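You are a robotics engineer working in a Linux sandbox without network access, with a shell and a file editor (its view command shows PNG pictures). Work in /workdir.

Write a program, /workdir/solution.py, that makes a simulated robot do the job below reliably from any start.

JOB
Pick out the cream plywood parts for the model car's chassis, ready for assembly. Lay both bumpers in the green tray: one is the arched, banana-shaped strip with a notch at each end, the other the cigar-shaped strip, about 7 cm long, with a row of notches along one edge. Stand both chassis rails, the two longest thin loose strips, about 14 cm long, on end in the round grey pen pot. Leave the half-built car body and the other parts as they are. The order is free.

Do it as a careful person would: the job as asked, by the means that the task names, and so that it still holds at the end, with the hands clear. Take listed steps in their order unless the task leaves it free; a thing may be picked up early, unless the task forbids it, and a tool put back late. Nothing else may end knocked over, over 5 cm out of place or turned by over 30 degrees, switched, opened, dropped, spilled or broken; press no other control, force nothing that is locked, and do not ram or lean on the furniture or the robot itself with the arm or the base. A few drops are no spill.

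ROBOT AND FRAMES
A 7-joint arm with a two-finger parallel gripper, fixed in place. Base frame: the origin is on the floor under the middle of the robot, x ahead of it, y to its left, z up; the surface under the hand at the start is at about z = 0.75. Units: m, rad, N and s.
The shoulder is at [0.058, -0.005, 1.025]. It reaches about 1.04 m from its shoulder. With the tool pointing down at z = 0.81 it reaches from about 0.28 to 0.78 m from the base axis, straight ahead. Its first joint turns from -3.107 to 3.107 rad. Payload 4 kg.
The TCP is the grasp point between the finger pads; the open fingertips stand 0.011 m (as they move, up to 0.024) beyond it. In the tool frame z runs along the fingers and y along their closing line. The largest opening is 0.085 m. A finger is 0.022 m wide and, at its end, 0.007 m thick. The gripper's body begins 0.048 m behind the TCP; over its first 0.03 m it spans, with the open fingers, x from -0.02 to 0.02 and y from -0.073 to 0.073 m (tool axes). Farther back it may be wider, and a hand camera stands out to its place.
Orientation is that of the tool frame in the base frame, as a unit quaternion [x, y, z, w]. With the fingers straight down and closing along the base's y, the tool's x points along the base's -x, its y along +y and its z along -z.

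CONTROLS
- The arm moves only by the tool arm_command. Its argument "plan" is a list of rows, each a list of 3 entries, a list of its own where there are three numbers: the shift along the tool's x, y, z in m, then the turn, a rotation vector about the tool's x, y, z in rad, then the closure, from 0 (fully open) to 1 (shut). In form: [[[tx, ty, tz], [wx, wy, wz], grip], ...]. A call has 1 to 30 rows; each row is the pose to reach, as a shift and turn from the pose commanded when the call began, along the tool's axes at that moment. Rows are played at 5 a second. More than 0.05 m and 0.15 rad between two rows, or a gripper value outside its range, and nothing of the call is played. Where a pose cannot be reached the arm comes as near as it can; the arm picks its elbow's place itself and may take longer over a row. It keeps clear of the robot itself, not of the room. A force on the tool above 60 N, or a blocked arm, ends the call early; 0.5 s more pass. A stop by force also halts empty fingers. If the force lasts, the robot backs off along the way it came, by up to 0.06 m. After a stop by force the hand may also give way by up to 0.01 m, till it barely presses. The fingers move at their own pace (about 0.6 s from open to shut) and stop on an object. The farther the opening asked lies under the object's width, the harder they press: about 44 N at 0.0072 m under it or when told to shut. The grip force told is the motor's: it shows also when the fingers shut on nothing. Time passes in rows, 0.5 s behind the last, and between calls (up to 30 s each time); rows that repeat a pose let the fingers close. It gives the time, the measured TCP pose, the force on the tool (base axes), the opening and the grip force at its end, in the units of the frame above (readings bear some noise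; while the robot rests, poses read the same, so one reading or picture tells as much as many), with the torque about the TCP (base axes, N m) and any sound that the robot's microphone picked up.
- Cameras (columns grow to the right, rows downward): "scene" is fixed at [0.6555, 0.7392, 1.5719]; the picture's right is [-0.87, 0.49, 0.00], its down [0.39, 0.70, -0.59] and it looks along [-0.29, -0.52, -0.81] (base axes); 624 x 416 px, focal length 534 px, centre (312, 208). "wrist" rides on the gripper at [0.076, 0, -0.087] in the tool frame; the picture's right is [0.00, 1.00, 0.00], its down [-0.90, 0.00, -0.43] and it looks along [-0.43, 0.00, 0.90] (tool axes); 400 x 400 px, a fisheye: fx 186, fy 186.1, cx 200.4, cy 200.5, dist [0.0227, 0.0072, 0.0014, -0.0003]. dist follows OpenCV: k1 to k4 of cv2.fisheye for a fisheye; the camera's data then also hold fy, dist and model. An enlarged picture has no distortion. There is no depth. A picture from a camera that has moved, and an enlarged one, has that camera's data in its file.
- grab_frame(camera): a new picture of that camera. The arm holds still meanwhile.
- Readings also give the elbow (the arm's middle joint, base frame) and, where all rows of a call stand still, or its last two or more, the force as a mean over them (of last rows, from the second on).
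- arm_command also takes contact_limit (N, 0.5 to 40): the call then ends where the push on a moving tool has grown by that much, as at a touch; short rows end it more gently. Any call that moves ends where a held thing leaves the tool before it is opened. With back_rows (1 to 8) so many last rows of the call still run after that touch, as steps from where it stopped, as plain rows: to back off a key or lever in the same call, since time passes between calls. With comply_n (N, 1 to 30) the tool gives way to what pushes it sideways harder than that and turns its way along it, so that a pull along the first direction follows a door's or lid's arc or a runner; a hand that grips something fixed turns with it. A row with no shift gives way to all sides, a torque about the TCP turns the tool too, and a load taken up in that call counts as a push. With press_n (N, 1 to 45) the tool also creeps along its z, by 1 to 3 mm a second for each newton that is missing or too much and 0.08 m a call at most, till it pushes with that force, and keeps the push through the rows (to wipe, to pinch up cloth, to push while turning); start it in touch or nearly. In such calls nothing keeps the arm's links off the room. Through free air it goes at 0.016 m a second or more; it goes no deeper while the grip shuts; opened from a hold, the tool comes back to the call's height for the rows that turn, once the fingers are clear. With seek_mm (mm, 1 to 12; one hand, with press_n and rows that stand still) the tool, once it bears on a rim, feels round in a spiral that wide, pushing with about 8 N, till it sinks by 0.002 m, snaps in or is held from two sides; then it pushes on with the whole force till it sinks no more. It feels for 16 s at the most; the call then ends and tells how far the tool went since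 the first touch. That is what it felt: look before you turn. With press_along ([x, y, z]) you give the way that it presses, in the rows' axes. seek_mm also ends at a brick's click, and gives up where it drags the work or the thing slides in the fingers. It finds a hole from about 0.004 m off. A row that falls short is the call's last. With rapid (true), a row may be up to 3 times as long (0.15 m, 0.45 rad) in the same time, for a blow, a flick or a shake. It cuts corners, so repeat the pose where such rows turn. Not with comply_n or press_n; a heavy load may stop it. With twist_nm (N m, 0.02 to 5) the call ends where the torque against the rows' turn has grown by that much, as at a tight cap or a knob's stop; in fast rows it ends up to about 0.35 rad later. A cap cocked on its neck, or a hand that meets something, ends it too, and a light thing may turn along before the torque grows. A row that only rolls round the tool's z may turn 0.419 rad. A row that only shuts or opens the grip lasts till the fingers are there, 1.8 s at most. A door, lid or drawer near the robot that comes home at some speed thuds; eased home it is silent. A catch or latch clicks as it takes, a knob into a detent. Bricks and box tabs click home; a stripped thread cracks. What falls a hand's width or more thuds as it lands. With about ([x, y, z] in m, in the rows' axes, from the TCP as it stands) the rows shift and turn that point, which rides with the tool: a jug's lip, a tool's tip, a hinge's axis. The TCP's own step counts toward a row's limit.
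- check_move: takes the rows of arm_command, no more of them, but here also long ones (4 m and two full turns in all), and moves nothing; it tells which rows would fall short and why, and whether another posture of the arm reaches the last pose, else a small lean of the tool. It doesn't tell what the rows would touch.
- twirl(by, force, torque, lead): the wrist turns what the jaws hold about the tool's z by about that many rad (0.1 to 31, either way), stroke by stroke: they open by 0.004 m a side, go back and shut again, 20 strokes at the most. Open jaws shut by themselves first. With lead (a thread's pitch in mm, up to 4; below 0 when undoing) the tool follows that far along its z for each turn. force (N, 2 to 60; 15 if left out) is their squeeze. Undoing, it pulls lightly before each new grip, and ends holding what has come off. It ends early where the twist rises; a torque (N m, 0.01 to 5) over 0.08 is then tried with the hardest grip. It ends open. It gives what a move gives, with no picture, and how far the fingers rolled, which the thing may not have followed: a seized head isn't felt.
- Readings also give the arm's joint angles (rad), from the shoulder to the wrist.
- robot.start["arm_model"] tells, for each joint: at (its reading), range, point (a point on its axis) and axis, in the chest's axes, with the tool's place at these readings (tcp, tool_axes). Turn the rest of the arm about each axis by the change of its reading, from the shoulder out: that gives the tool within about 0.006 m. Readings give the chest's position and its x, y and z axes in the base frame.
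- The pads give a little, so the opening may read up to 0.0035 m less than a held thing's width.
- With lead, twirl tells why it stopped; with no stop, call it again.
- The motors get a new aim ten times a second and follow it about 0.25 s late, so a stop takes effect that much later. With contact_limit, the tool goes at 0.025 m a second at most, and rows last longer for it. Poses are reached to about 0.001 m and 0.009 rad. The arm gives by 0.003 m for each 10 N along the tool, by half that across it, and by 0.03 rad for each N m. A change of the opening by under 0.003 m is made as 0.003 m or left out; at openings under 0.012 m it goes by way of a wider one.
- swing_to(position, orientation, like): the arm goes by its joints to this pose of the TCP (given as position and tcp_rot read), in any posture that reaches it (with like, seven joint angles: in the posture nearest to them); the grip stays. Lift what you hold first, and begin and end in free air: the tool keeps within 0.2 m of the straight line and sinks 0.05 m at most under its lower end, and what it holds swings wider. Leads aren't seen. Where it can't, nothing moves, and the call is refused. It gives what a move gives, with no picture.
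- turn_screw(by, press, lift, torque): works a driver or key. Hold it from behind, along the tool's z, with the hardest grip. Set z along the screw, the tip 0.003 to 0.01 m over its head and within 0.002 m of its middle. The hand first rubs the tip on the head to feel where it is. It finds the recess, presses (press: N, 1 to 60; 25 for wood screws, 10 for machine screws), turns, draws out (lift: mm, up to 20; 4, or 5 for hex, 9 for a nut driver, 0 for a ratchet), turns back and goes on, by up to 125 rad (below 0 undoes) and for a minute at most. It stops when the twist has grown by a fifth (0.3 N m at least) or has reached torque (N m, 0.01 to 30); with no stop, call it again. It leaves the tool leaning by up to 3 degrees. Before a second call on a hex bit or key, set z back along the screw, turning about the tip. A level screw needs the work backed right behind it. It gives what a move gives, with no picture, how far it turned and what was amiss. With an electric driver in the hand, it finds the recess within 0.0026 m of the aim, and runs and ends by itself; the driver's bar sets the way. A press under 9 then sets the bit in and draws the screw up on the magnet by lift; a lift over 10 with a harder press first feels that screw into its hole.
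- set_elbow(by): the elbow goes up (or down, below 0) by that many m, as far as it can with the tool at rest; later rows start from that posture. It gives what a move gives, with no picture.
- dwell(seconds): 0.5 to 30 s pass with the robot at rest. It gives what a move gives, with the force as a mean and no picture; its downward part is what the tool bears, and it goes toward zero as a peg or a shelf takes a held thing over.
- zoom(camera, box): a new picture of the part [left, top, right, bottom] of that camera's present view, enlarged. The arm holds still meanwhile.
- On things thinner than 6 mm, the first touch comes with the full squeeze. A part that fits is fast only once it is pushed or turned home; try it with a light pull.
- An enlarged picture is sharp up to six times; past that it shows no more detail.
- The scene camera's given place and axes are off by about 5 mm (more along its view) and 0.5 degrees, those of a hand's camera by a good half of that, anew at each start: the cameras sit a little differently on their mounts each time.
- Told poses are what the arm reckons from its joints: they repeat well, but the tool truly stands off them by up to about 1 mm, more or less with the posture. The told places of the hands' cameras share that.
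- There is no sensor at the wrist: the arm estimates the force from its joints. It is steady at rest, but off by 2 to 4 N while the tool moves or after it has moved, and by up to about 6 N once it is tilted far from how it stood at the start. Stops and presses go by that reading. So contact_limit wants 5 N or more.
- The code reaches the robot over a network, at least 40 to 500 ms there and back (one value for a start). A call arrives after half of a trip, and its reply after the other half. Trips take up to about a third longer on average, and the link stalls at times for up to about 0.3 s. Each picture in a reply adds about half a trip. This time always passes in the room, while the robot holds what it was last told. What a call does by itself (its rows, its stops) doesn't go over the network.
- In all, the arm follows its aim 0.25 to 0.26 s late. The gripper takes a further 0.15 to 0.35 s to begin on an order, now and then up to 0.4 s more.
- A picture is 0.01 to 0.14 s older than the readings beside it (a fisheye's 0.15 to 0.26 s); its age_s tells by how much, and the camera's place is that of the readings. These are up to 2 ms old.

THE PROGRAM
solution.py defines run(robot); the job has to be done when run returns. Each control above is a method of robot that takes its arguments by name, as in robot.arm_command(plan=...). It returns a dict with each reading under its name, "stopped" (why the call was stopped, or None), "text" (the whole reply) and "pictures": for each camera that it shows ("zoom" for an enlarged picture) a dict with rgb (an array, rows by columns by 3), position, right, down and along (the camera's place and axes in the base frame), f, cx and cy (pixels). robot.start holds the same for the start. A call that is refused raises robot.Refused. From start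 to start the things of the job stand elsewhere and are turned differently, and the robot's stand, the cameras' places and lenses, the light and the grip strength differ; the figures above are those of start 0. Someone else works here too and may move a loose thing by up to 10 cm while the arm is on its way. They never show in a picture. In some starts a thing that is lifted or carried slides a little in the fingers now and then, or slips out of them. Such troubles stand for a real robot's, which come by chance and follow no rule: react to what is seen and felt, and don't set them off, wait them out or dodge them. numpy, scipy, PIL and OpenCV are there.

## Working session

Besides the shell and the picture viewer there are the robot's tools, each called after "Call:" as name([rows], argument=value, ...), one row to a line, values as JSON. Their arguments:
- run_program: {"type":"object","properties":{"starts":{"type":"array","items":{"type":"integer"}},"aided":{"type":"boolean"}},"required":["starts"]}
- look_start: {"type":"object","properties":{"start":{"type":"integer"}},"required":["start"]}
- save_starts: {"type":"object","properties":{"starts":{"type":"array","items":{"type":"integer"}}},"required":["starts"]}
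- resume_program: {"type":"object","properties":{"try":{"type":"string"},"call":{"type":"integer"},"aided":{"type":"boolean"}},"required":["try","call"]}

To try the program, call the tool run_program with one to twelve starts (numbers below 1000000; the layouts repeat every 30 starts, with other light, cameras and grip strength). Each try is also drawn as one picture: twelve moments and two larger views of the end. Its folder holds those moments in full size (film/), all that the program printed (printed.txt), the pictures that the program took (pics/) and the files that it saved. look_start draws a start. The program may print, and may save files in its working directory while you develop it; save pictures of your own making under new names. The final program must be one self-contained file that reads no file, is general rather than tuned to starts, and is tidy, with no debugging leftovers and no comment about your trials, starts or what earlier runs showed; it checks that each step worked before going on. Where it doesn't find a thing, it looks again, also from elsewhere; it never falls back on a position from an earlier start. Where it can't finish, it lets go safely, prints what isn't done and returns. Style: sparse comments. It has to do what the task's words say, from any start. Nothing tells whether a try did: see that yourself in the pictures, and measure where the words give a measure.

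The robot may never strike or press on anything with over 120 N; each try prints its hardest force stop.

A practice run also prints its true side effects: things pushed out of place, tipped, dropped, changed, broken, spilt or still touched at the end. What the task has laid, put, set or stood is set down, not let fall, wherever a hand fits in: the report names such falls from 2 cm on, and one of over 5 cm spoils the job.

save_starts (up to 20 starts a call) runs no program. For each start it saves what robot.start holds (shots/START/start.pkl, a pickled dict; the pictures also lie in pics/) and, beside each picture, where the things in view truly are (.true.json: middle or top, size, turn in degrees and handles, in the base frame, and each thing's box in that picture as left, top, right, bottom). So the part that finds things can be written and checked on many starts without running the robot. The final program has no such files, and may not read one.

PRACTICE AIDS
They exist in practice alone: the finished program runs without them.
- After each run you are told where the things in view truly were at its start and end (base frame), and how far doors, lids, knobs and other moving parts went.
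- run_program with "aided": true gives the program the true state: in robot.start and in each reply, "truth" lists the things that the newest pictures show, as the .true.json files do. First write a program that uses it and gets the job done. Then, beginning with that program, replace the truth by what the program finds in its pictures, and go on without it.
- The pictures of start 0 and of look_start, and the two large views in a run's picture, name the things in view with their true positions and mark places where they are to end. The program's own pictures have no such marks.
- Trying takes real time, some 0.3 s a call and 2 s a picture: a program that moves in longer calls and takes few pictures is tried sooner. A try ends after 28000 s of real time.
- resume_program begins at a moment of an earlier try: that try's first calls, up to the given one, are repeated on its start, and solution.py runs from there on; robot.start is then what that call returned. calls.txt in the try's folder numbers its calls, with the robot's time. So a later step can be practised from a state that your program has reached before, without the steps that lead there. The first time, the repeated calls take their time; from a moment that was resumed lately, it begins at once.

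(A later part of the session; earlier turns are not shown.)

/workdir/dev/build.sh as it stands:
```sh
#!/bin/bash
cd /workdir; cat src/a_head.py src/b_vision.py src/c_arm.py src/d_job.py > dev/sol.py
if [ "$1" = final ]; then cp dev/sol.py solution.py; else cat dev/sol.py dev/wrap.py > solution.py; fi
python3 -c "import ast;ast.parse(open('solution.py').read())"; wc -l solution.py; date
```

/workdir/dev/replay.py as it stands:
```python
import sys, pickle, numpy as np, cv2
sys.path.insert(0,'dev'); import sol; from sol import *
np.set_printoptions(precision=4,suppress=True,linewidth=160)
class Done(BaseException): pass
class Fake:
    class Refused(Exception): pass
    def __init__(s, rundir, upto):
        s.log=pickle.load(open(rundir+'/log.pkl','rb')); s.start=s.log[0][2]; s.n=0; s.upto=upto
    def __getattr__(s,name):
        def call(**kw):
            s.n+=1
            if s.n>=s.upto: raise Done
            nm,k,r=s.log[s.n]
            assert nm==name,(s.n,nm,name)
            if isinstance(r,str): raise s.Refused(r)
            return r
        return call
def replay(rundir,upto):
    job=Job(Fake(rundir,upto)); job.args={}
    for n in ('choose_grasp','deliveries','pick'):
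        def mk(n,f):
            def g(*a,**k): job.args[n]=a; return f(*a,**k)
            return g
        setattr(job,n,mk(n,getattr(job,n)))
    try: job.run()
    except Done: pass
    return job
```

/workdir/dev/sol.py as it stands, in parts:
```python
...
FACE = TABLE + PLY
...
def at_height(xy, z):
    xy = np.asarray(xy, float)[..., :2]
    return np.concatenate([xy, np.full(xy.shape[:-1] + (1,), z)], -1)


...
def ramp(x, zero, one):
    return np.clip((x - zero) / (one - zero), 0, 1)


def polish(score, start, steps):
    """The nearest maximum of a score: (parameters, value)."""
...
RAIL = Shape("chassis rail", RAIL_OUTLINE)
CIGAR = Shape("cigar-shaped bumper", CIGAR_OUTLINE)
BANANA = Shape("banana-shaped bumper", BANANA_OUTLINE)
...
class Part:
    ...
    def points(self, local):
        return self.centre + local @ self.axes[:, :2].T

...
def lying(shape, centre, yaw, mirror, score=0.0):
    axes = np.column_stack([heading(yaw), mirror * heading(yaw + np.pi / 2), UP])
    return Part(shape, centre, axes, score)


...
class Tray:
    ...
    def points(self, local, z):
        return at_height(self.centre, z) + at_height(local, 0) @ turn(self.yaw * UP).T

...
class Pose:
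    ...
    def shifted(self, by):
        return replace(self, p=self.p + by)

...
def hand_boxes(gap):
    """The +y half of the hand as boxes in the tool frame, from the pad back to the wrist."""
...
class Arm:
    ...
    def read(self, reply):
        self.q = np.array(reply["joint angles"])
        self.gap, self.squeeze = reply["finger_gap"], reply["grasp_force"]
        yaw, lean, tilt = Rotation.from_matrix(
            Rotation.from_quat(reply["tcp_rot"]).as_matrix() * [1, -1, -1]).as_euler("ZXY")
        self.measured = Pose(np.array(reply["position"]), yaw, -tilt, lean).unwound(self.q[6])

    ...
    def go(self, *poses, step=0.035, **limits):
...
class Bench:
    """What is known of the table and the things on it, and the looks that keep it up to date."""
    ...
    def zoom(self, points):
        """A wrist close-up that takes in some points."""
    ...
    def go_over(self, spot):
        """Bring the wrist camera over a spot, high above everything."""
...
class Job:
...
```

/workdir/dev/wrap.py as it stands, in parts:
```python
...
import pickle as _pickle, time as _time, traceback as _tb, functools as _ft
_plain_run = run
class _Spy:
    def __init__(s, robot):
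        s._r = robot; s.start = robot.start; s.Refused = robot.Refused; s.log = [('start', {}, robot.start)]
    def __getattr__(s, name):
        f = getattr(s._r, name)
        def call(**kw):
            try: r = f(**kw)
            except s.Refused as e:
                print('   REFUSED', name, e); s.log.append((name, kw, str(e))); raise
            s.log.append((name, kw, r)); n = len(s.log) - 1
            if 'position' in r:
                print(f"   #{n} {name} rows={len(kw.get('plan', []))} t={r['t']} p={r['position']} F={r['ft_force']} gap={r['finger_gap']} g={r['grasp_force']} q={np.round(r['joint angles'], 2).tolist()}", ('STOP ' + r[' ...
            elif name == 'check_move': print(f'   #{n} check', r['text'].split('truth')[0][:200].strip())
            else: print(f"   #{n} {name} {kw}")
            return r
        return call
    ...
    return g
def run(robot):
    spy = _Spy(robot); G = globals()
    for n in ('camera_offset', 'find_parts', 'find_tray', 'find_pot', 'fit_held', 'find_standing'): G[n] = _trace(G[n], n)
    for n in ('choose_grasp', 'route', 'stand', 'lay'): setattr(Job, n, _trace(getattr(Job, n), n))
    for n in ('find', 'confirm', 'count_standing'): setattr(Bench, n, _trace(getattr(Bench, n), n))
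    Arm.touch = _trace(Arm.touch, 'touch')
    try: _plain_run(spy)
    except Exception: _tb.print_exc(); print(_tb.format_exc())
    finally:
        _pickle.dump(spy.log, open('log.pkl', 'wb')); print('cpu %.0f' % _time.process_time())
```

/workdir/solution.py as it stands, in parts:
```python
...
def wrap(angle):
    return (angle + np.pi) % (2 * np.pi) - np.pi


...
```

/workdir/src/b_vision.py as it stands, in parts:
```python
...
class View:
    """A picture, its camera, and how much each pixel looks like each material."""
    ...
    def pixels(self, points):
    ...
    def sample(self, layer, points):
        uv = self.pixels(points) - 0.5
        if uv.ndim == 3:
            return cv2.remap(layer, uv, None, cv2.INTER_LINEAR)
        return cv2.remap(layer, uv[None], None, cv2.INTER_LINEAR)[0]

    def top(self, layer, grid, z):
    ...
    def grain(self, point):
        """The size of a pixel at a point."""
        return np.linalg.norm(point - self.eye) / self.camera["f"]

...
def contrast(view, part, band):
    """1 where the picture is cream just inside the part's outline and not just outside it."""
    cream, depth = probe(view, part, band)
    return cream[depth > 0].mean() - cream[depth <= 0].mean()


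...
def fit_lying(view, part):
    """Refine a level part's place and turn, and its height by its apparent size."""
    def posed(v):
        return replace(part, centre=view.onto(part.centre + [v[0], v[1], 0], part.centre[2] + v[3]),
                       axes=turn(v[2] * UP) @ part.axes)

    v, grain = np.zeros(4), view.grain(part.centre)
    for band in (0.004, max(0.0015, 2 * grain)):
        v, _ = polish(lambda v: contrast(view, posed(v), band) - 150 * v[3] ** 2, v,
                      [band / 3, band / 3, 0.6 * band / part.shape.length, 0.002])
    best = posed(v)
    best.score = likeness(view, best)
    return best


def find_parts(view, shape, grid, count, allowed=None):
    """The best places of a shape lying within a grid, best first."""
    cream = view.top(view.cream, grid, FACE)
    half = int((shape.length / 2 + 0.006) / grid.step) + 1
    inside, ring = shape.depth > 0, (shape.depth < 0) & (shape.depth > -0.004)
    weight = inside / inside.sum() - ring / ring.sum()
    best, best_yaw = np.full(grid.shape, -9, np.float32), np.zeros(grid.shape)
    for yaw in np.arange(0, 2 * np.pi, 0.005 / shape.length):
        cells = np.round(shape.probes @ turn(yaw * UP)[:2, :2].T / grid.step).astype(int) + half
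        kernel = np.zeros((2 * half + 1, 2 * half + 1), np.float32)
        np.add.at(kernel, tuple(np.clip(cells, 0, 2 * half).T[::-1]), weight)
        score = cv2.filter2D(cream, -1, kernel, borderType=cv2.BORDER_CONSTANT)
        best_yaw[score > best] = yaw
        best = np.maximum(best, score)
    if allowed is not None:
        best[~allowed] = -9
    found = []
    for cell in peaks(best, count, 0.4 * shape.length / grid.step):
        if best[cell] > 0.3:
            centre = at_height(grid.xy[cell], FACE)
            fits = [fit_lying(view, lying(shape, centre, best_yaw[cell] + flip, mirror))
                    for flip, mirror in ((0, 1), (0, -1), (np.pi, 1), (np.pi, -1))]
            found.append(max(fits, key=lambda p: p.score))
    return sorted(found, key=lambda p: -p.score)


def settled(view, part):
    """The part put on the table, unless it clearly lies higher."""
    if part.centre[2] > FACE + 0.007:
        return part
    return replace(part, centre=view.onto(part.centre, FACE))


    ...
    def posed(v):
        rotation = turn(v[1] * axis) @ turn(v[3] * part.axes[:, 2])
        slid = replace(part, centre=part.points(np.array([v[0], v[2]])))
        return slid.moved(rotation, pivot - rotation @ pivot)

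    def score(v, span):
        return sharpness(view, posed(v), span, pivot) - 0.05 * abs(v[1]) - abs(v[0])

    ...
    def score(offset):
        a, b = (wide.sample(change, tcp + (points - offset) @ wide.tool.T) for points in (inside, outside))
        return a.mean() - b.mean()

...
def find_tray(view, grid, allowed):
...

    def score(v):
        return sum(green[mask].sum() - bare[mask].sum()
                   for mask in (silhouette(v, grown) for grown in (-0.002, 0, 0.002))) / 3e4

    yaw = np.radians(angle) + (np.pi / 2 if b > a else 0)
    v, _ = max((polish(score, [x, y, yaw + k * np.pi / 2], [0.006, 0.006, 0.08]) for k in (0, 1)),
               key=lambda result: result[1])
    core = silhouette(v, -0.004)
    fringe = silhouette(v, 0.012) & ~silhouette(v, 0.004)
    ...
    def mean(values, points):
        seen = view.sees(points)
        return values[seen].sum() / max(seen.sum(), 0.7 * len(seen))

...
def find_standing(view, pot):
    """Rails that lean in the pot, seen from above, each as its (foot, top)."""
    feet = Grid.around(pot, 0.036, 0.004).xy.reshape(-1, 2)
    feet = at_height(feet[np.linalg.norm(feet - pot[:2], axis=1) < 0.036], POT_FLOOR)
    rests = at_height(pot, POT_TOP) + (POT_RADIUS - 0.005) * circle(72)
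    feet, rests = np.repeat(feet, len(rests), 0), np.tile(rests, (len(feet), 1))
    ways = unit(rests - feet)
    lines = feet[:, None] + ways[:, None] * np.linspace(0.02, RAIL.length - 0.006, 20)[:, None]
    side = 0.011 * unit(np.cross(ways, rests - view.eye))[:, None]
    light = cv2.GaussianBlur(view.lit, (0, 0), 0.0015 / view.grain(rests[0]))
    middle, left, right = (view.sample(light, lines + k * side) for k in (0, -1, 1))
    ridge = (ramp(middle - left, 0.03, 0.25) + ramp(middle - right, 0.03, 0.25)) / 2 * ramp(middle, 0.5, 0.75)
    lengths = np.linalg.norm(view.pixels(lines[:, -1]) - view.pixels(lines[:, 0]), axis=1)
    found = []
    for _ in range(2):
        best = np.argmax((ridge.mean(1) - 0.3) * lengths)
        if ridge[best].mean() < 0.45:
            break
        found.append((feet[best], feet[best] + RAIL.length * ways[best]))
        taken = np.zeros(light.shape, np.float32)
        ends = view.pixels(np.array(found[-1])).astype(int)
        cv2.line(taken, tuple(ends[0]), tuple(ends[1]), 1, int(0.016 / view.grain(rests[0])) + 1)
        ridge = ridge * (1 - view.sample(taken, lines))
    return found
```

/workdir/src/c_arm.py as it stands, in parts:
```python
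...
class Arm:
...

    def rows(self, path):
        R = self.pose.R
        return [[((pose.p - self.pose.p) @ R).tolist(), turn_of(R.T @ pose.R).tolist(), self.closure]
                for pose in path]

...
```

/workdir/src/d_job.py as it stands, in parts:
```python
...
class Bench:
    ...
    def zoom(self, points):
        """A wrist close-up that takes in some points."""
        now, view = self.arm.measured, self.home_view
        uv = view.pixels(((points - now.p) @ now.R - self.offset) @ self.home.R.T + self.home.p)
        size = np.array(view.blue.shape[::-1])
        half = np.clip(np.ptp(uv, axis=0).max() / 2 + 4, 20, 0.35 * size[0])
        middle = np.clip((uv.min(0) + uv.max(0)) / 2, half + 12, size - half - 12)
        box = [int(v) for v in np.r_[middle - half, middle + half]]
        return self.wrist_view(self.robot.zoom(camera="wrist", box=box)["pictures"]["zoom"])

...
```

View /workdir/dev/o.png

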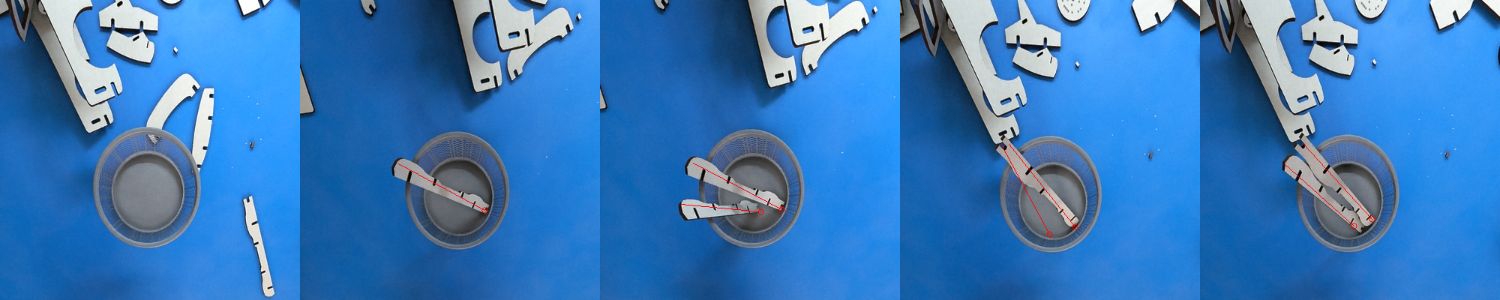

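```bash
cd /workdir && python3 - <<'E'
def sub(path, old, new, count=1):
    s=open(path).read(); assert s.count(old)>=1, (path, old); open(path,'w').write(s.replace(old,new,count))
sub('src/b_vision.py','''    ridge = (ramp(middle - left, 0.03, 0.25) + ramp(middle - right, 0.03, 0.25)) / 2 * ramp(middle, 0.5, 0.75)
''','''    floor = np.percentile(view.sample(light, feet[::72]), 35)
    ridge = (ramp(middle - left, 0.03, 0.25) + ramp(middle - right, 0.03, 0.25)) / 2
    ridge *= ramp(middle / floor, 1.25, 1.6)
''')
E
dev/build.sh; python3 - <<'E'
import sys,pickle; sys.path.insert(0,'/workdir/dev')
from sol import *
log=pickle.load(open('runs/011_start0/log.pkl','rb'))
v=View(log[201][2]['pictures']['zoom'])
np.set_printoptions(precision=2,suppress=True,linewidth=200)
print(v.lit[260,125:275:3]); print(v.lit[215,125:275:3])
E
python3 dev/t5.py runs/005* runs/011*
```

```text
1443 solution.py
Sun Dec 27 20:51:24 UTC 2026
[-0.07 -0.11 -0.08  0.53  0.61  0.33  0.22  0.28  0.26  0.21  0.07  0.39  0.5   0.51  0.65  0.77  0.84  0.8   0.8   0.76  0.7   0.74  0.64  1.22  1.28  1.26  1.22  1.23  0.9   0.42  0.44  0.47  0.52
  0.58  0.62  0.67  0.67  0.65  0.54  0.33  0.21  0.57 -0.02  0.02 -0.02  0.05  0.19  0.57  0.15 -0.07]
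[ 0.01  0.02  0.02  0.01  0.03  0.02  0.7   1.11  1.14  1.12  1.12  1.13  1.15  1.13  1.1   0.38  0.1   0.02  0.04  0.05 -0.02  0.1   0.18  0.05 -0.01  0.01  0.11  0.07  0.01  0.1   0.02  0.07  0.15
  0.1   0.08  0.03  0.03  0.03  0.06  0.06  0.18  0.28  0.41  0.48  0.13 -0.02 -0.02 -0.01 -0.01 -0.02]
runs/005_start0 16 0 0 [] []
runs/005_start0 244 1 1 [([0.426, 0.445, 0.81], 54)] [array([0.427, 0.451, 0.811])]
runs/005_start0 422 2 2 [([0.404, 0.445, 0.819], 71), ([0.426, 0.444, 0.81], 54)] [array([0.427, 0.444, 0.808]), array([0.403, 0.449, 0.818])]
runs/011_start0 201 1 2 [([0.498, 0.415, 0.81], 54)] [array([0.504, 0.417, 0.809]), array([0.497, 0.444, 0.821])]
runs/011_start0 233 2 2 [([0.499, 0.415, 0.81], 54), ([0.487, 0.417, 0.812], 57)] [array([0.486, 0.424, 0.813]), array([0.505, 0.417, 0.809])]
```

```bash
cd /workdir && python3 - <<'E'
def sub(path, old, new, count=1):
    s=open(path).read(); assert s.count(old)>=1, (path, old); open(path,'w').write(s.replace(old,new,count))
sub('src/b_vision.py','''    found = []
    for _ in range(2):
        best = np.argmax((ridge.mean(1) - 0.3) * lengths)
        if ridge[best].mean() < 0.45:
            break
''','''    found = []
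    for _ in range(2):
        evidence = (ridge.mean(1) - 0.3) * lengths * view.grain(rests[0])
        best = np.argmax(evidence)
        print('      ev',evidence[best],ridge[best].mean())
        if evidence[best] < 0.011:
            break
''')
sub('src/b_vision.py','int(0.016 / view.grain(rests[0])) + 1)','int(0.019 / view.grain(rests[0])) + 1)')
E
dev/build.sh; python3 dev/t5.py runs/005* runs/011*; sed -i "/print('      ev'/d" src/b_vision.py; dev/build.sh
```

```text
1445 solution.py
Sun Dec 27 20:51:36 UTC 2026
      ev -0.005275938130797929 0.0
runs/005_start0 16 0 0 [] []
      ev 0.05123960652924613 0.997188
      ev -0.004835898451437058 0.0
runs/005_start0 244 1 1 [([0.426, 0.445, 0.81], 54)] [array([0.427, 0.451, 0.811])]
      ev 0.046964767462770764 0.92220294
      ev 0.03654799332063119 0.9855341
runs/005_start0 422 2 2 [([0.404, 0.445, 0.819], 71), ([0.426, 0.444, 0.81], 54)] [array([0.427, 0.444, 0.808]), array([0.403, 0.449, 0.818])]
      ev 0.05354532608053904 0.94508266
      ev 0.007846553346580461 0.5333393
runs/011_start0 201 1 1 [([0.498, 0.415, 0.81], 54)] [array([0.504, 0.417, 0.809])]
      ev 0.04601151055563608 0.9250847
      ev 0.040755151885685466 0.8047037
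runs/011_start0 233 2 2 [([0.499, 0.415, 0.81], 54), ([0.487, 0.417, 0.812], 57)] [array([0.486, 0.424, 0.813]), array([0.505, 0.417, 0.809])]
1444 solution.py
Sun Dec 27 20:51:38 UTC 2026
```

```bash
cd /workdir && df -h . | tail -1; du -sh runs; sed -i 's/evidence\[best\] < 0.011/evidence[best] < 0.014/' src/b_vision.py && python3 - <<'E'
s=open('dev/wrap.py').read()
s=s.replace("_plain_run = run\n","_plain_run = run\n_lines = []\n_say = print\ndef _note(*a): _lines.append(' '.join(str(x) for x in a))\n")
a=s.index('class _Spy'); b=s.index('def run(robot)')
s=s[:a]+s[a:b].replace('print(','_note(')+s[b:]
s=s.replace("    spy = _Spy(robot); G = globals()\n","    spy = _Spy(robot); G = globals()\n    def _both(*a): _note('>>', *a); _say(f'#{len(spy.log) - 1}', *a)\n    G['print'] = _both\n")
s=s.replace("_tb.print_exc(); print(_tb.format_exc())","print(_tb.format_exc())")
s=s.replace("print('cpu %.0f' % _time.process_time())","print('cpu %.0f' % _time.process_time()); open('trace.txt', 'w').write('\\n'.join(_lines))")
open('dev/wrap.py','w').write(s)
E
dev/build.sh; tail -16 solution.py
```

```text
/dev/vda        252G  1.8G   80G   3% /
276M	runs
1449 solution.py
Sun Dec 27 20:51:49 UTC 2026
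    def g(*a, **k):
        t = _time.process_time(); r = f(*a, **k)
        _note(f" {name} -> {_fmt(r)} ({_time.process_time() - t:.1f}s)"); return r
    return g
def run(robot):
    spy = _Spy(robot); G = globals()
    def _both(*a): _note('>>', *a); _say(f'#{len(spy.log) - 1}', *a)
    G['print'] = _both
    for n in ('camera_offset', 'find_parts', 'find_tray', 'find_pot', 'fit_held', 'find_standing'): G[n] = _trace(G[n], n)
    for n in ('choose_grasp', 'route', 'stand', 'lay'): setattr(Job, n, _trace(getattr(Job, n), n))
    for n in ('find', 'confirm', 'count_standing'): setattr(Bench, n, _trace(getattr(Bench, n), n))
    Arm.touch = _trace(Arm.touch, 'touch')
    try: _plain_run(spy)
    except Exception: print(_tb.format_exc())
    finally:
        _pickle.dump(spy.log, open('log.pkl', 'wb')); print('cpu %.0f' % _time.process_time()); open('trace.txt', 'w').write('\n'.join(_lines))
```

Call:
run_program(starts=[1,25,3,14,15,8], aided=true)

```text
start 1: the program ran to its end; ended at 1 s after 1 calls; force stops 0; side effects: none; picture: runs/012_start1/film.png
truly, at the start (base frame, m): front bumper middle [0.648, 0.404, 0.751], turned 33.0 degrees; parts tray top [0.713, 0.182, 0.751], turned 130.0 degrees; rear bumper middle [0.641, 0.444, 0.751], turned -4.0 degrees; chassis rail middle [0.545, 0.167, 0.751], turned -103.0 degrees; pen pot middle [0.503, 0.461, 0.799], turned -2.0 degrees; chassis rail middle [0.276, 0.374, 0.751], turned -126.0 degrees
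truly, at the end (base frame, m): front bumper middle [0.648, 0.404, 0.751], turned 33.0 degrees; parts tray top [0.713, 0.182, 0.751], turned 130.0 degrees; rear bumper middle [0.641, 0.444, 0.751], turned -4.0 degrees; chassis rail middle [0.545, 0.167, 0.751], turned -103.0 degrees; pen pot middle [0.503, 0.461, 0.799], turned -2.0 degrees; chassis rail middle [0.276, 0.374, 0.751], turned -126.0 degrees
#1 Traceback (most recent call last):
  File "solution.py", line 1446, in run
    try: _plain_run(spy)
         ~~~~~~~~~~^^^^^
  File "solution.py", line 1398, in run
    Job(robot).run()
    ~~~~~~~~~~~~~~^^
  File "solution.py", line 1380, in run
    self.bench.survey()
    ~~~~~~~~~~~~~~~~~^^
  File "solution.py", line 1011, in survey
    ground = ground[whole.sees(ground)]
                    ~~~~~~~~~~^^^^^^^^
  File "solution.py", line 270, in sees
    return seen & (self.sample(self.hidden, points) == 0)
                   ~~~~~~~~~~~^^^^^^^^^^^^^^^^^^^^^
  File "solution.py", line 258, in sample
    return cv2.remap(layer, uv[None], None, cv2.INTER_LINEAR)[0]
           ~~~~~~~~~^^^^^^^^^^^^^^^^^^^^^^^^^^^^^^^^^^^^^^^^^
cv2.error: OpenCV(4.12.0) /io/opencv/modules/imgproc/src/imgwarp.cpp:1713: error: (-215:Assertion failed) dst.cols < SHRT_MAX && dst.rows < SHRT_MAX && src.cols < SHRT_MAX && src.rows < SHRT_MAX in function 'remap'


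#1 cpu 1

start 25: the program ran to its end; ended at 0 s after 1 calls; force stops 0; side effects: none; picture: runs/012_start25/film.png
truly, at the start (base frame, m): front bumper middle [0.577, 0.403, 0.751], turned 33.0 degrees; parts tray top [0.725, 0.125, 0.751], turned 46.0 degrees; rear bumper middle [0.571, 0.444, 0.751], turned -4.0 degrees; chassis rail middle [0.808, 0.024, 0.751], turned -28.0 degrees; pen pot middle [0.28, 0.567, 0.799], turned 107.0 degrees; chassis rail middle [0.073, 0.445, 0.751], turned -170.0 degrees
truly, at the end (base frame, m): front bumper middle [0.577, 0.403, 0.751], turned 33.0 degrees; parts tray top [0.725, 0.125, 0.751], turned 46.0 degrees; rear bumper middle [0.571, 0.444, 0.751], turned -4.0 degrees; chassis rail middle [0.808, 0.024, 0.751], turned -28.0 degrees; pen pot middle [0.28, 0.567, 0.799], turned 107.0 degrees; chassis rail middle [0.073, 0.445, 0.751], turned -170.0 degrees
#1 Traceback (most recent call last):
  File "solution.py", line 1446, in run
    try: _plain_run(spy)
         ~~~~~~~~~~^^^^^
  File "solution.py", line 1398, in run
    Job(robot).run()
    ~~~~~~~~~~~~~~^^
  File "solution.py", line 1380, in run
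    self.bench.survey()
    ~~~~~~~~~~~~~~~~~^^
  File "solution.py", line 1011, in survey
    ground = ground[whole.sees(ground)]
                    ~~~~~~~~~~^^^^^^^^
  File "solution.py", line 270, in sees
    return seen & (self.sample(self.hidden, points) == 0)
                   ~~~~~~~~~~~^^^^^^^^^^^^^^^^^^^^^
  File "solution.py", line 258, in sample
    return cv2.remap(layer, uv[None], None, cv2.INTER_LINEAR)[0]
           ~~~~~~~~~^^^^^^^^^^^^^^^^^^^^^^^^^^^^^^^^^^^^^^^^^
cv2.error: OpenCV(4.12.0) /io/opencv/modules/imgproc/src/imgwarp.cpp:1713: error: (-215:Assertion failed) dst.cols < SHRT_MAX && dst.rows < SHRT_MAX && src.cols < SHRT_MAX && src.rows < SHRT_MAX in function 'remap'


#1 cpu 2

start 3: the program ran to its end; ended at 0 s after 1 calls; force stops 0; side effects: none; picture: runs/012_start3/film.png
truly, at the start (base frame, m): front bumper middle [0.643, -0.123, 0.751], turned -12.0 degrees; parts tray top [0.521, -0.29, 0.751], turned -147.0 degrees; rear bumper middle [0.667, -0.09, 0.751], turned -49.0 degrees; chassis rail middle [0.372, -0.227, 0.751], turned 94.0 degrees; pen pot middle [0.571, 0.025, 0.799], turned 88.0 degrees; chassis rail middle [0.336, -0.112, 0.751], turned 88.0 degrees; parts tray middle [0.521, -0.29, 0.758], turned -147.0 degrees
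truly, at the end (base frame, m): front bumper middle [0.643, -0.123, 0.751], turned -12.0 degrees; parts tray top [0.521, -0.29, 0.751], turned -147.0 degrees; rear bumper middle [0.667, -0.09, 0.751], turned -49.0 degrees; chassis rail middle [0.372, -0.227, 0.751], turned 94.0 degrees; pen pot middle [0.571, 0.025, 0.799], turned 88.0 degrees; chassis rail middle [0.336, -0.112, 0.751], turned 88.0 degrees; parts tray middle [0.521, -0.29, 0.758], turned -147.0 degrees
#1 Traceback (most recent call last):
  File "solution.py", line 1446, in run
    try: _plain_run(spy)
         ~~~~~~~~~~^^^^^
  File "solution.py", line 1398, in run
    Job(robot).run()
    ~~~~~~~~~~~~~~^^
  File "solution.py", line 1380, in run
    self.bench.survey()
    ~~~~~~~~~~~~~~~~~^^
  File "solution.py", line 1011, in survey
    ground = ground[whole.sees(ground)]
                    ~~~~~~~~~~^^^^^^^^
  File "solution.py", line 270, in sees
    return seen & (self.sample(self.hidden, points) == 0)
                   ~~~~~~~~~~~^^^^^^^^^^^^^^^^^^^^^
  File "solution.py", line 258, in sample
    return cv2.remap(layer, uv[None], None, cv2.INTER_LINEAR)[0]
           ~~~~~~~~~^^^^^^^^^^^^^^^^^^^^^^^^^^^^^^^^^^^^^^^^^
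cv2.error: OpenCV(4.12.0) /io/opencv/modules/imgproc/src/imgwarp.cpp:1713: error: (-215:Assertion failed) dst.cols < SHRT_MAX && dst.rows < SHRT_MAX && src.cols < SHRT_MAX && src.rows < SHRT_MAX in function 'remap'


#1 cpu 1

start 14: the program ran to its end; ended at 1 s after 1 calls; force stops 0; side effects: none; picture: runs/012_start14/film.png
truly, at the start (base frame, m): front bumper middle [0.577, 0.403, 0.751], turned 33.0 degrees; parts tray top [0.533, 0.266, 0.751], turned -26.0 degrees; rear bumper middle [0.571, 0.444, 0.751], turned -4.0 degrees; chassis rail middle [0.783, 0.038, 0.751], turned 64.0 degrees; pen pot middle [0.377, 0.444, 0.799], turned -87.0 degrees; chassis rail middle [0.156, 0.386, 0.751], turned 155.0 degrees; parts tray middle [0.533, 0.266, 0.758], turned -26.0 degrees; spoked wheel middle [0.697, 0.369, 0.751], turned 51.0 degrees; side panel middle [0.562, 0.549, 0.807], turned 63.0 degrees; seat side middle [0.684, 0.435, 0.751], turned -23.0 degrees; dashboard middle [0.583, 0.5, 0.751], turned -64.0 degrees; floor plate middle [0.704, 0.423, 0.754], turned -78.0 degrees; wing mirror middle [0.668, 0.47, 0.751], turned -71.0 degrees; spoked wheel middle [0.731, 0.405, 0.751], turned 55.0 degrees; console rib middle [0.601, 0.516, 0.751], turned -54.0 degrees; hub disc middle [0.636, 0.497, 0.751], turned 15.0 degrees
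truly, at the end (base frame, m): front bumper middle [0.577, 0.403, 0.751], turned 33.0 degrees; parts tray top [0.533, 0.266, 0.751], turned -26.0 degrees; rear bumper middle [0.571, 0.444, 0.751], turned -4.0 degrees; chassis rail middle [0.783, 0.038, 0.751], turned 64.0 degrees; pen pot middle [0.377, 0.444, 0.799], turned -87.0 degrees; chassis rail middle [0.156, 0.386, 0.751], turned 155.0 degrees; parts tray middle [0.533, 0.266, 0.758], turned -26.0 degrees; spoked wheel middle [0.697, 0.369, 0.751], turned 51.0 degrees; side panel middle [0.562, 0.549, 0.807], turned 63.0 degrees; seat side middle [0.684, 0.435, 0.751], turned -23.0 degrees; dashboard middle [0.583, 0.5, 0.751], turned -64.0 degrees; floor plate middle [0.704, 0.423, 0.754], turned -78.0 degrees; wing mirror middle [0.668, 0.47, 0.751], turned -71.0 degrees; spoked wheel middle [0.731, 0.405, 0.751], turned 55.0 degrees; console rib middle [0.601, 0.516, 0.751], turned -54.0 degrees; hub disc middle [0.636, 0.497, 0.751], turned 15.0 degrees
#1 Traceback (most recent call last):
  File "solution.py", line 1446, in run
    try: _plain_run(spy)
         ~~~~~~~~~~^^^^^
  File "solution.py", line 1398, in run
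    Job(robot).run()
    ~~~~~~~~~~~~~~^^
  File "solution.py", line 1380, in run
    self.bench.survey()
    ~~~~~~~~~~~~~~~~~^^
  File "solution.py", line 1011, in survey
    ground = ground[whole.sees(ground)]
                    ~~~~~~~~~~^^^^^^^^
  File "solution.py", line 270, in sees
    return seen & (self.sample(self.hidden, points) == 0)
                   ~~~~~~~~~~~^^^^^^^^^^^^^^^^^^^^^
  File "solution.py", line 258, in sample
    return cv2.remap(layer, uv[None], None, cv2.INTER_LINEAR)[0]
           ~~~~~~~~~^^^^^^^^^^^^^^^^^^^^^^^^^^^^^^^^^^^^^^^^^
cv2.error: OpenCV(4.12.0) /io/opencv/modules/imgproc/src/imgwarp.cpp:1713: error: (-215:Assertion failed) dst.cols < SHRT_MAX && dst.rows < SHRT_MAX && src.cols < SHRT_MAX && src.rows < SHRT_MAX in function 'remap'


#1 cpu 1

start 15: the program ran to its end; ended at 0 s after 1 calls; force stops 0; side effects: none; picture: runs/012_start15/film.png
truly, at the start (base frame, m): front bumper middle [0.577, 0.403, 0.751], turned 33.0 degrees; parts tray top [0.612, 0.236, 0.751], turned 79.0 degrees; rear bumper middle [0.571, 0.444, 0.751], turned -4.0 degrees; chassis rail middle [0.373, 0.142, 0.751], turned 107.0 degrees; pen pot middle [0.239, 0.649, 0.799], turned 130.0 degrees; chassis rail middle [0.477, 0.449, 0.751], turned 155.0 degrees
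truly, at the end (base frame, m): front bumper middle [0.577, 0.403, 0.751], turned 33.0 degrees; parts tray top [0.612, 0.236, 0.751], turned 79.0 degrees; rear bumper middle [0.571, 0.444, 0.751], turned -4.0 degrees; chassis rail middle [0.373, 0.142, 0.751], turned 107.0 degrees; pen pot middle [0.239, 0.649, 0.799], turned 130.0 degrees; chassis rail middle [0.477, 0.449, 0.751], turned 155.0 degrees
#1 Traceback (most recent call last):
  File "solution.py", line 1446, in run
    try: _plain_run(spy)
         ~~~~~~~~~~^^^^^
  File "solution.py", line 1398, in run
    Job(robot).run()
    ~~~~~~~~~~~~~~^^
  File "solution.py", line 1380, in run
    self.bench.survey()
    ~~~~~~~~~~~~~~~~~^^
  File "solution.py", line 1011, in survey
    ground = ground[whole.sees(ground)]
                    ~~~~~~~~~~^^^^^^^^
  File "solution.py", line 270, in sees
    return seen & (self.sample(self.hidden, points) == 0)
                   ~~~~~~~~~~~^^^^^^^^^^^^^^^^^^^^^
  File "solution.py", line 258, in sample
    return cv2.remap(layer, uv[None], None, cv2.INTER_LINEAR)[0]
           ~~~~~~~~~^^^^^^^^^^^^^^^^^^^^^^^^^^^^^^^^^^^^^^^^^
cv2.error: OpenCV(4.12.0) /io/opencv/modules/imgproc/src/imgwarp.cpp:1713: error: (-215:Assertion failed) dst.cols < SHRT_MAX && dst.rows < SHRT_MAX && src.cols < SHRT_MAX && src.rows < SHRT_MAX in function 'remap'


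#1 cpu 1

start 8: the program ran to its end; ended at 1 s after 1 calls; force stops 0; side effects: none; picture: runs/012_start8/film.png
truly, at the start (base frame, m): front bumper middle [0.577, 0.403, 0.751], turned 33.0 degrees; parts tray top [0.693, 0.198, 0.751], turned -45.0 degrees; rear bumper middle [0.571, 0.444, 0.751], turned -4.0 degrees; chassis rail middle [0.639, 0.115, 0.751], turned -59.0 degrees; pen pot middle [0.457, 0.425, 0.799], turned -138.0 degrees; chassis rail middle [0.409, 0.297, 0.751], turned 124.0 degrees; parts tray middle [0.693, 0.198, 0.758], turned -45.0 degrees; side panel middle [0.562, 0.549, 0.807], turned 63.0 degrees; spoked wheel middle [0.697, 0.369, 0.751], turned 51.0 degrees; dashboard middle [0.583, 0.5, 0.751], turned -64.0 degrees; seat side middle [0.684, 0.435, 0.751], turned -23.0 degrees; floor plate middle [0.704, 0.423, 0.754], turned -78.0 degrees; console rib middle [0.601, 0.516, 0.751], turned -54.0 degrees; windscreen frame middle [0.542, 0.568, 0.789], turned 153.0 degrees; wing mirror middle [0.668, 0.47, 0.751], turned -71.0 degrees; hub disc middle [0.636, 0.497, 0.751], turned 15.0 degrees
truly, at the end (base frame, m): front bumper middle [0.577, 0.403, 0.751], turned 33.0 degrees; parts tray top [0.693, 0.198, 0.751], turned -45.0 degrees; rear bumper middle [0.571, 0.444, 0.751], turned -4.0 degrees; chassis rail middle [0.639, 0.115, 0.751], turned -59.0 degrees; pen pot middle [0.457, 0.425, 0.799], turned -138.0 degrees; chassis rail middle [0.409, 0.297, 0.751], turned 124.0 degrees; parts tray middle [0.693, 0.198, 0.758], turned -45.0 degrees; side panel middle [0.562, 0.549, 0.807], turned 63.0 degrees; spoked wheel middle [0.697, 0.369, 0.751], turned 51.0 degrees; dashboard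 middle [0.583, 0.5, 0.751], turned -64.0 degrees; seat side middle [0.684, 0.435, 0.751], turned -23.0 degrees; floor plate middle [0.704, 0.423, 0.754], turned -78.0 degrees; console rib middle [0.601, 0.516, 0.751], turned -54.0 degrees; windscreen frame middle [0.542, 0.568, 0.789], turned 153.0 degrees; wing mirror middle [0.668, 0.47, 0.751], turned -71.0 degrees; hub disc middle [0.636, 0.497, 0.751], turned 15.0 degrees
#1 Traceback (most recent call last):
  File "solution.py", line 1446, in run
    try: _plain_run(spy)
         ~~~~~~~~~~^^^^^
  File "solution.py", line 1398, in run
    Job(robot).run()
    ~~~~~~~~~~~~~~^^
  File "solution.py", line 1380, in run
    self.bench.survey()
    ~~~~~~~~~~~~~~~~~^^
  File "solution.py", line 1011, in survey
    ground = ground[whole.sees(ground)]
                    ~~~~~~~~~~^^^^^^^^
  File "solution.py", line 270, in sees
    return seen & (self.sample(self.hidden, points) == 0)
                   ~~~~~~~~~~~^^^^^^^^^^^^^^^^^^^^^
  File "solution.py", line 258, in sample
    return cv2.remap(layer, uv[None], None, cv2.INTER_LINEAR)[0]
           ~~~~~~~~~^^^^^^^^^^^^^^^^^^^^^^^^^^^^^^^^^^^^^^^^^
cv2.error: OpenCV(4.12.0) /io/opencv/modules/imgproc/src/imgwarp.cpp:1713: error: (-215:Assertion failed) dst.cols < SHRT_MAX && dst.rows < SHRT_MAX && src.cols < SHRT_MAX && src.rows < SHRT_MAX in function 'remap'


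#1 cpu 1
```

```bash
cd /workdir && python3 - <<'E'
def sub(path, old, new, count=1):
    s=open(path).read(); assert s.count(old)>=1, (path, old); open(path,'w').write(s.replace(old,new,count))
sub('src/b_vision.py','''        uv = self.pixels(points) - 0.5
        if uv.ndim == 3:
            return cv2.remap(layer, uv, None, cv2.INTER_LINEAR)
        return cv2.remap(layer, uv[None], None, cv2.INTER_LINEAR)[0]
''','''        uv = self.pixels(points).reshape(-1, 2) - 0.5
        block = np.resize(uv, (len(uv) // 256 + 1, 256, 2))
        values = cv2.remap(layer, block, None, cv2.INTER_LINEAR).reshape(-1, *layer.shape[2:])
        return values[:len(uv)].reshape(points.shape[:-1] + layer.shape[2:])
''')
E
dev/build.sh; cat > dev/t6.py <<'E'
from replay import *
import time
class Loose(Fake):
    def __getattr__(s,name):
        def call(**kw):
            s.n+=1
            while s.n<len(s.log) and s.log[s.n][0]!=name: s.n+=1
            if s.n>=min(s.upto,len(s.log)): raise Done
            return s.log[s.n][2]
        return call
job=Job(Loose(sys.argv[1],int(sys.argv[2])))
for cls,names in ((Job,('choose_grasp',)),(Bench,('confirm','find'))):
    for n in names:
        def mk(n,f):
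            def g(*a,**k):
                t=time.time(); r=f(*a,**k); x=r[0] if isinstance(r,tuple) else r
                print(job.bench.robot.n,n,(x.centre,x.score) if isinstance(x,Part) else x,'%.1f'%(time.time()-t)); return r
            return g
        setattr(cls,n,mk(n,getattr(cls,n)))
try: job.run()
except Done: pass
E
cd dev; time python3 t6.py ../runs/011_start0 30; python3 - <<'E'
from replay import *
log=pickle.load(open('../runs/011_start0/log.pkl','rb'))
class R: pass
for nz,shape,c,yaw in [(24,CIGAR,(0.5786,0.4053),34.3),(87,BANANA,(0.5725,0.4458),-4.1),(100,BANANA,(0.5725,0.4458),-4.1),(132,BANANA,(0.5752,0.4548),-16.1),(178,RAIL,(0.5374,0.2609),63.9),(211,RAIL,(0.1777,0.3765),-85.1)]:
    r=log[nz-1][2]; Rm=Rotation.from_quat(r['tcp_rot']).as_matrix(); p=np.array(r['position'])
    out=[]
    for hide in (0,1):
        v=View(log[nz][2]['pictures']['zoom'],Rm@[-0.0013,0.0001,0.006],Rm)
        if hide:
            for box, side in product(hand_boxes(r['finger_gap'])[:2], (1, -1)): v.hide(p + np.array(list(product(*box.T))) * [1, side, 1] @ Rm.T)
        f=max((fit_lying(v,lying(shape,at_height(c,FACE),np.radians(yaw),m)) for m in (1,-1)),key=lambda q:q.score)
        out.append((settled(v,f).centre,round(f.score,3)))
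    print(nz,out)
    im=v.rgb.astype(np.uint8).copy(); im[v.hidden>0,0]=200
    if nz==100: a=im
    if nz==178: cv2.imwrite('o.png',np.hstack([a,im])[...,::-1])
E
```

```text
1449 solution.py
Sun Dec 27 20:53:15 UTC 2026
18 find (array([0.5786, 0.4053, 0.753 ]), np.float64(0.9731550635441014)) 5.0
19 choose_grasp Grasp(along=0.0, facing=1, tilt=np.float64(-0.15707963267948966)) 1.0
cigar-shaped bumper: the arm fell short
while backing off: the arm fell short
while backing off: the arm fell short
while backing off: the arm fell short
cigar-shaped bumper: stopped in row 6: the force on the tool changed by as much as was asked; the commanded pose now lies on the row's line, as far along as the tool got
24 [(array([0.5778, 0.4048, 0.753 ]), np.float64(0.968)), (array([0.5778, 0.4048, 0.753 ]), np.float64(0.968))]
87 [(array([0.5718, 0.4436, 0.753 ]), np.float64(0.96)), (array([0.5718, 0.4436, 0.753 ]), np.float64(0.975))]
100 [(array([0.5727, 0.442 , 0.753 ]), np.float64(0.917)), (array([0.5726, 0.442 , 0.753 ]), np.float64(0.976))]
132 [(array([0.5755, 0.4513, 0.753 ]), np.float64(0.816)), (array([0.5756, 0.4513, 0.753 ]), np.float64(0.976))]
178 [(array([0.536 , 0.2606, 0.753 ]), np.float64(0.761)), (array([0.536 , 0.2606, 0.753 ]), np.float64(0.761))]
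211 [(array([0.1773, 0.3708, 0.753 ]), np.float64(0.976)), (array([0.1773, 0.3708, 0.753 ]), np.float64(0.976))]
real	0m38.503s
user	0m38.408s
sys	0m0.391s
```

View /workdir/dev/o.png

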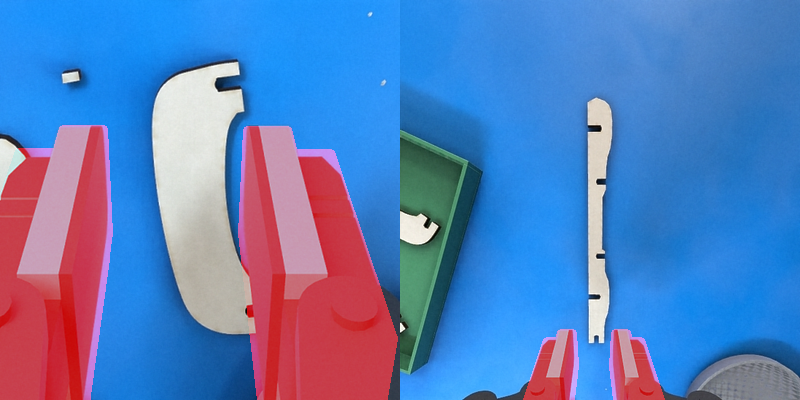

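```bash
cd /workdir && python3 - <<'E'
def sub(path, old, new, count=1):
    s=open(path).read(); assert s.count(old)>=1, (path, old); open(path,'w').write(s.replace(old,new,count))
sub('src/b_vision.py','''    v, grain = np.zeros(4), view.grain(part.centre)
    for band in (0.004, max(0.0015, 2 * grain)):
        v, _ = polish(lambda v: contrast(view, posed(v), band) - 150 * v[3] ** 2, v,
                      [band / 3, band / 3, 0.6 * band / part.shape.length, 0.002])
''','''    def score(v):
        return contrast(view, posed(v), band) - 150 * v[3] ** 2

    v, slides = np.zeros(4), np.arange(-0.008, 0.0081, 0.002)[:, None] * np.r_[part.axes[:2, 0], 0, 0]
    for band in (0.004, max(0.0015, 2 * view.grain(part.centre))):
        v, _ = polish(score, max(v + slides, key=score),
                      [band / 3, band / 3, 0.6 * band / part.shape.length, 0.002])
''')
E
dev/build.sh; cat dev/sol.py > solution.py; cat >> solution.py <<'E'

def run(robot):
    arm=Arm(robot); b=Bench(robot,arm)
    b.go_over(np.array([0.535,0.259,0.753]))
    for k in range(2):
        for by,step in (([0,0,-0.08],0.025),([0,0,0.08],0.025),([0.1,0,0],0.035),([-0.1,0,0],0.035)):
            arm.go(arm.pose.shifted(np.array(by)),step=step)
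            ims=[]
            for j in range(3):
                p=robot.zoom(camera='wrist',box=[120,30,280,190])['pictures']['zoom']; ims.append(p)
                if j==1: robot.dwell(seconds=1)
            g=[cv2.cvtColor(i['rgb'],cv2.COLOR_RGB2GRAY).astype(np.float32) for i in ims]
            out=[]
            for j in (0,1):
                w=np.eye(2,3,dtype=np.float32)
                _,w=cv2.findTransformECC(g[2],g[j],w,cv2.MOTION_AFFINE)
                out.append((np.round(w@[200,200,1]-200,2).tolist(),round(float(w[0,0]),4),np.round(1000*(np.array(ims[j]['position'])-ims[2]['position']),1).tolist(),ims[j].get('age_s')))
            print(by,out,ims[0]['f'])
E
```

```text
1452 solution.py
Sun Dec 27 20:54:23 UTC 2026
```

Call:
run_program(starts=[0], aided=true)

```text
start 0: the program ran to its end; ended at 39 s after 42 calls; force stops 0; side effects: none; picture: runs/013_start0/film.png
truly, at the start (base frame, m): front bumper middle [0.577, 0.403, 0.751], turned 33.0 degrees; parts tray top [0.658, 0.207, 0.751], turned 40.0 degrees; rear bumper middle [0.571, 0.444, 0.751], turned -4.0 degrees; chassis rail middle [0.535, 0.259, 0.751], turned 64.0 degrees; pen pot middle [0.497, 0.411, 0.799], turned -54.0 degrees; chassis rail middle [0.177, 0.374, 0.751], turned -85.0 degrees; parts tray middle [0.658, 0.207, 0.758], turned 40.0 degrees
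truly, at the end (base frame, m): front bumper middle [0.577, 0.403, 0.751], turned 33.0 degrees; parts tray top [0.658, 0.207, 0.751], turned 40.0 degrees; rear bumper middle [0.571, 0.444, 0.751], turned -4.0 degrees; chassis rail middle [0.535, 0.259, 0.751], turned 64.0 degrees; pen pot middle [0.497, 0.411, 0.799], turned -54.0 degrees; chassis rail middle [0.177, 0.374, 0.751], turned -85.0 degrees; wood chip middle [0.604, 0.355, 0.751], turned -57.0 degrees; parts tray middle [0.658, 0.207, 0.758], turned 40.0 degrees; spoked wheel middle [0.697, 0.369, 0.751], turned 51.0 degrees; dashboard middle [0.583, 0.5, 0.751], turned -64.0 degrees; seat side middle [0.684, 0.435, 0.751], turned -23.0 degrees; side panel middle [0.562, 0.549, 0.807], turned 63.0 degrees; floor plate middle [0.704, 0.423, 0.754], turned -78.0 degrees; console rib middle [0.601, 0.516, 0.751], turned -54.0 degrees; wing mirror middle [0.668, 0.47, 0.751], turned -71.0 degrees; spoked wheel middle [0.731, 0.405, 0.751], turned 55.0 degrees
[0, 0, -0.08] [([-0.14, -0.38], 1.0048, [0.1, 0.1, -0.2], 0.229), ([-0.09, -0.24], 1.002, [0.0, 0.0, -0.2], 0.252)] 307.1
[0, 0, 0.08] [([0.14, 0.76], 0.996, [0.0, 0.0, 0.3], 0.237), ([0.01, 0.47], 0.9976, [0.0, 0.0, 0.2], 0.241)] 307.1
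[0.1, 0, 0] [([-0.13, -1.45], 1.0069, [0.3, -0.1, -0.1], 0.248), ([-0.18, 0.14], 1.0003, [0.1, 0.0, 0.1], 0.235)] 307.1
[-0.1, 0, 0] [([0.11, 0.39], 0.9968, [-0.3, 0.0, 0.2], 0.243), ([0.11, 0.03], 0.999, [-0.1, 0.0, 0.1], 0.23)] 307.1
[0, 0, -0.08] [([-0.11, -0.95], 1.0064, [0.0, 0.0, -0.3], 0.232), ([0.0, -0.5], 1.003, [0.0, 0.0, -0.1], 0.245)] 307.1
[0, 0, 0.08] [([0.19, 0.53], 0.9968, [0.0, 0.0, 0.3], 0.233), ([0.09, 0.6], 0.9967, [0.0, 0.0, 0.2], 0.237)] 307.1
[0.1, 0, 0] [([0.34, -2.53], 1.009, [0.6, 0.1, -0.2], 0.241), ([-0.03, -0.72], 1.004, [0.3, 0.2, 0.0], 0.232)] 307.1
[-0.1, 0, 0] [([0.11, -0.12], 0.9989, [-0.4, 0.0, 0.2], 0.243), ([0.24, -0.09], 0.9991, [-0.2, 0.0, 0.2], 0.233)] 307.1
```

```bash
cd /workdir && python3 - <<'E'
def sub(path, old, new, count=1):
    s=open(path).read(); assert s.count(old)>=1, (path, old); open(path,'w').write(s.replace(old,new,count))
sub('src/c_arm.py','''    def rows(self, path):''','''    def settle(self):
        self.read(self.robot.dwell(seconds=0.8))

    def rows(self, path):''')
sub('src/d_job.py','''        """A wrist close-up that takes in some points."""
''','''        """A wrist close-up that takes in some points."""
        self.arm.settle()
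''')
E
dev/build.sh
```

```text
1456 solution.py
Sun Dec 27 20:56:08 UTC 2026
```

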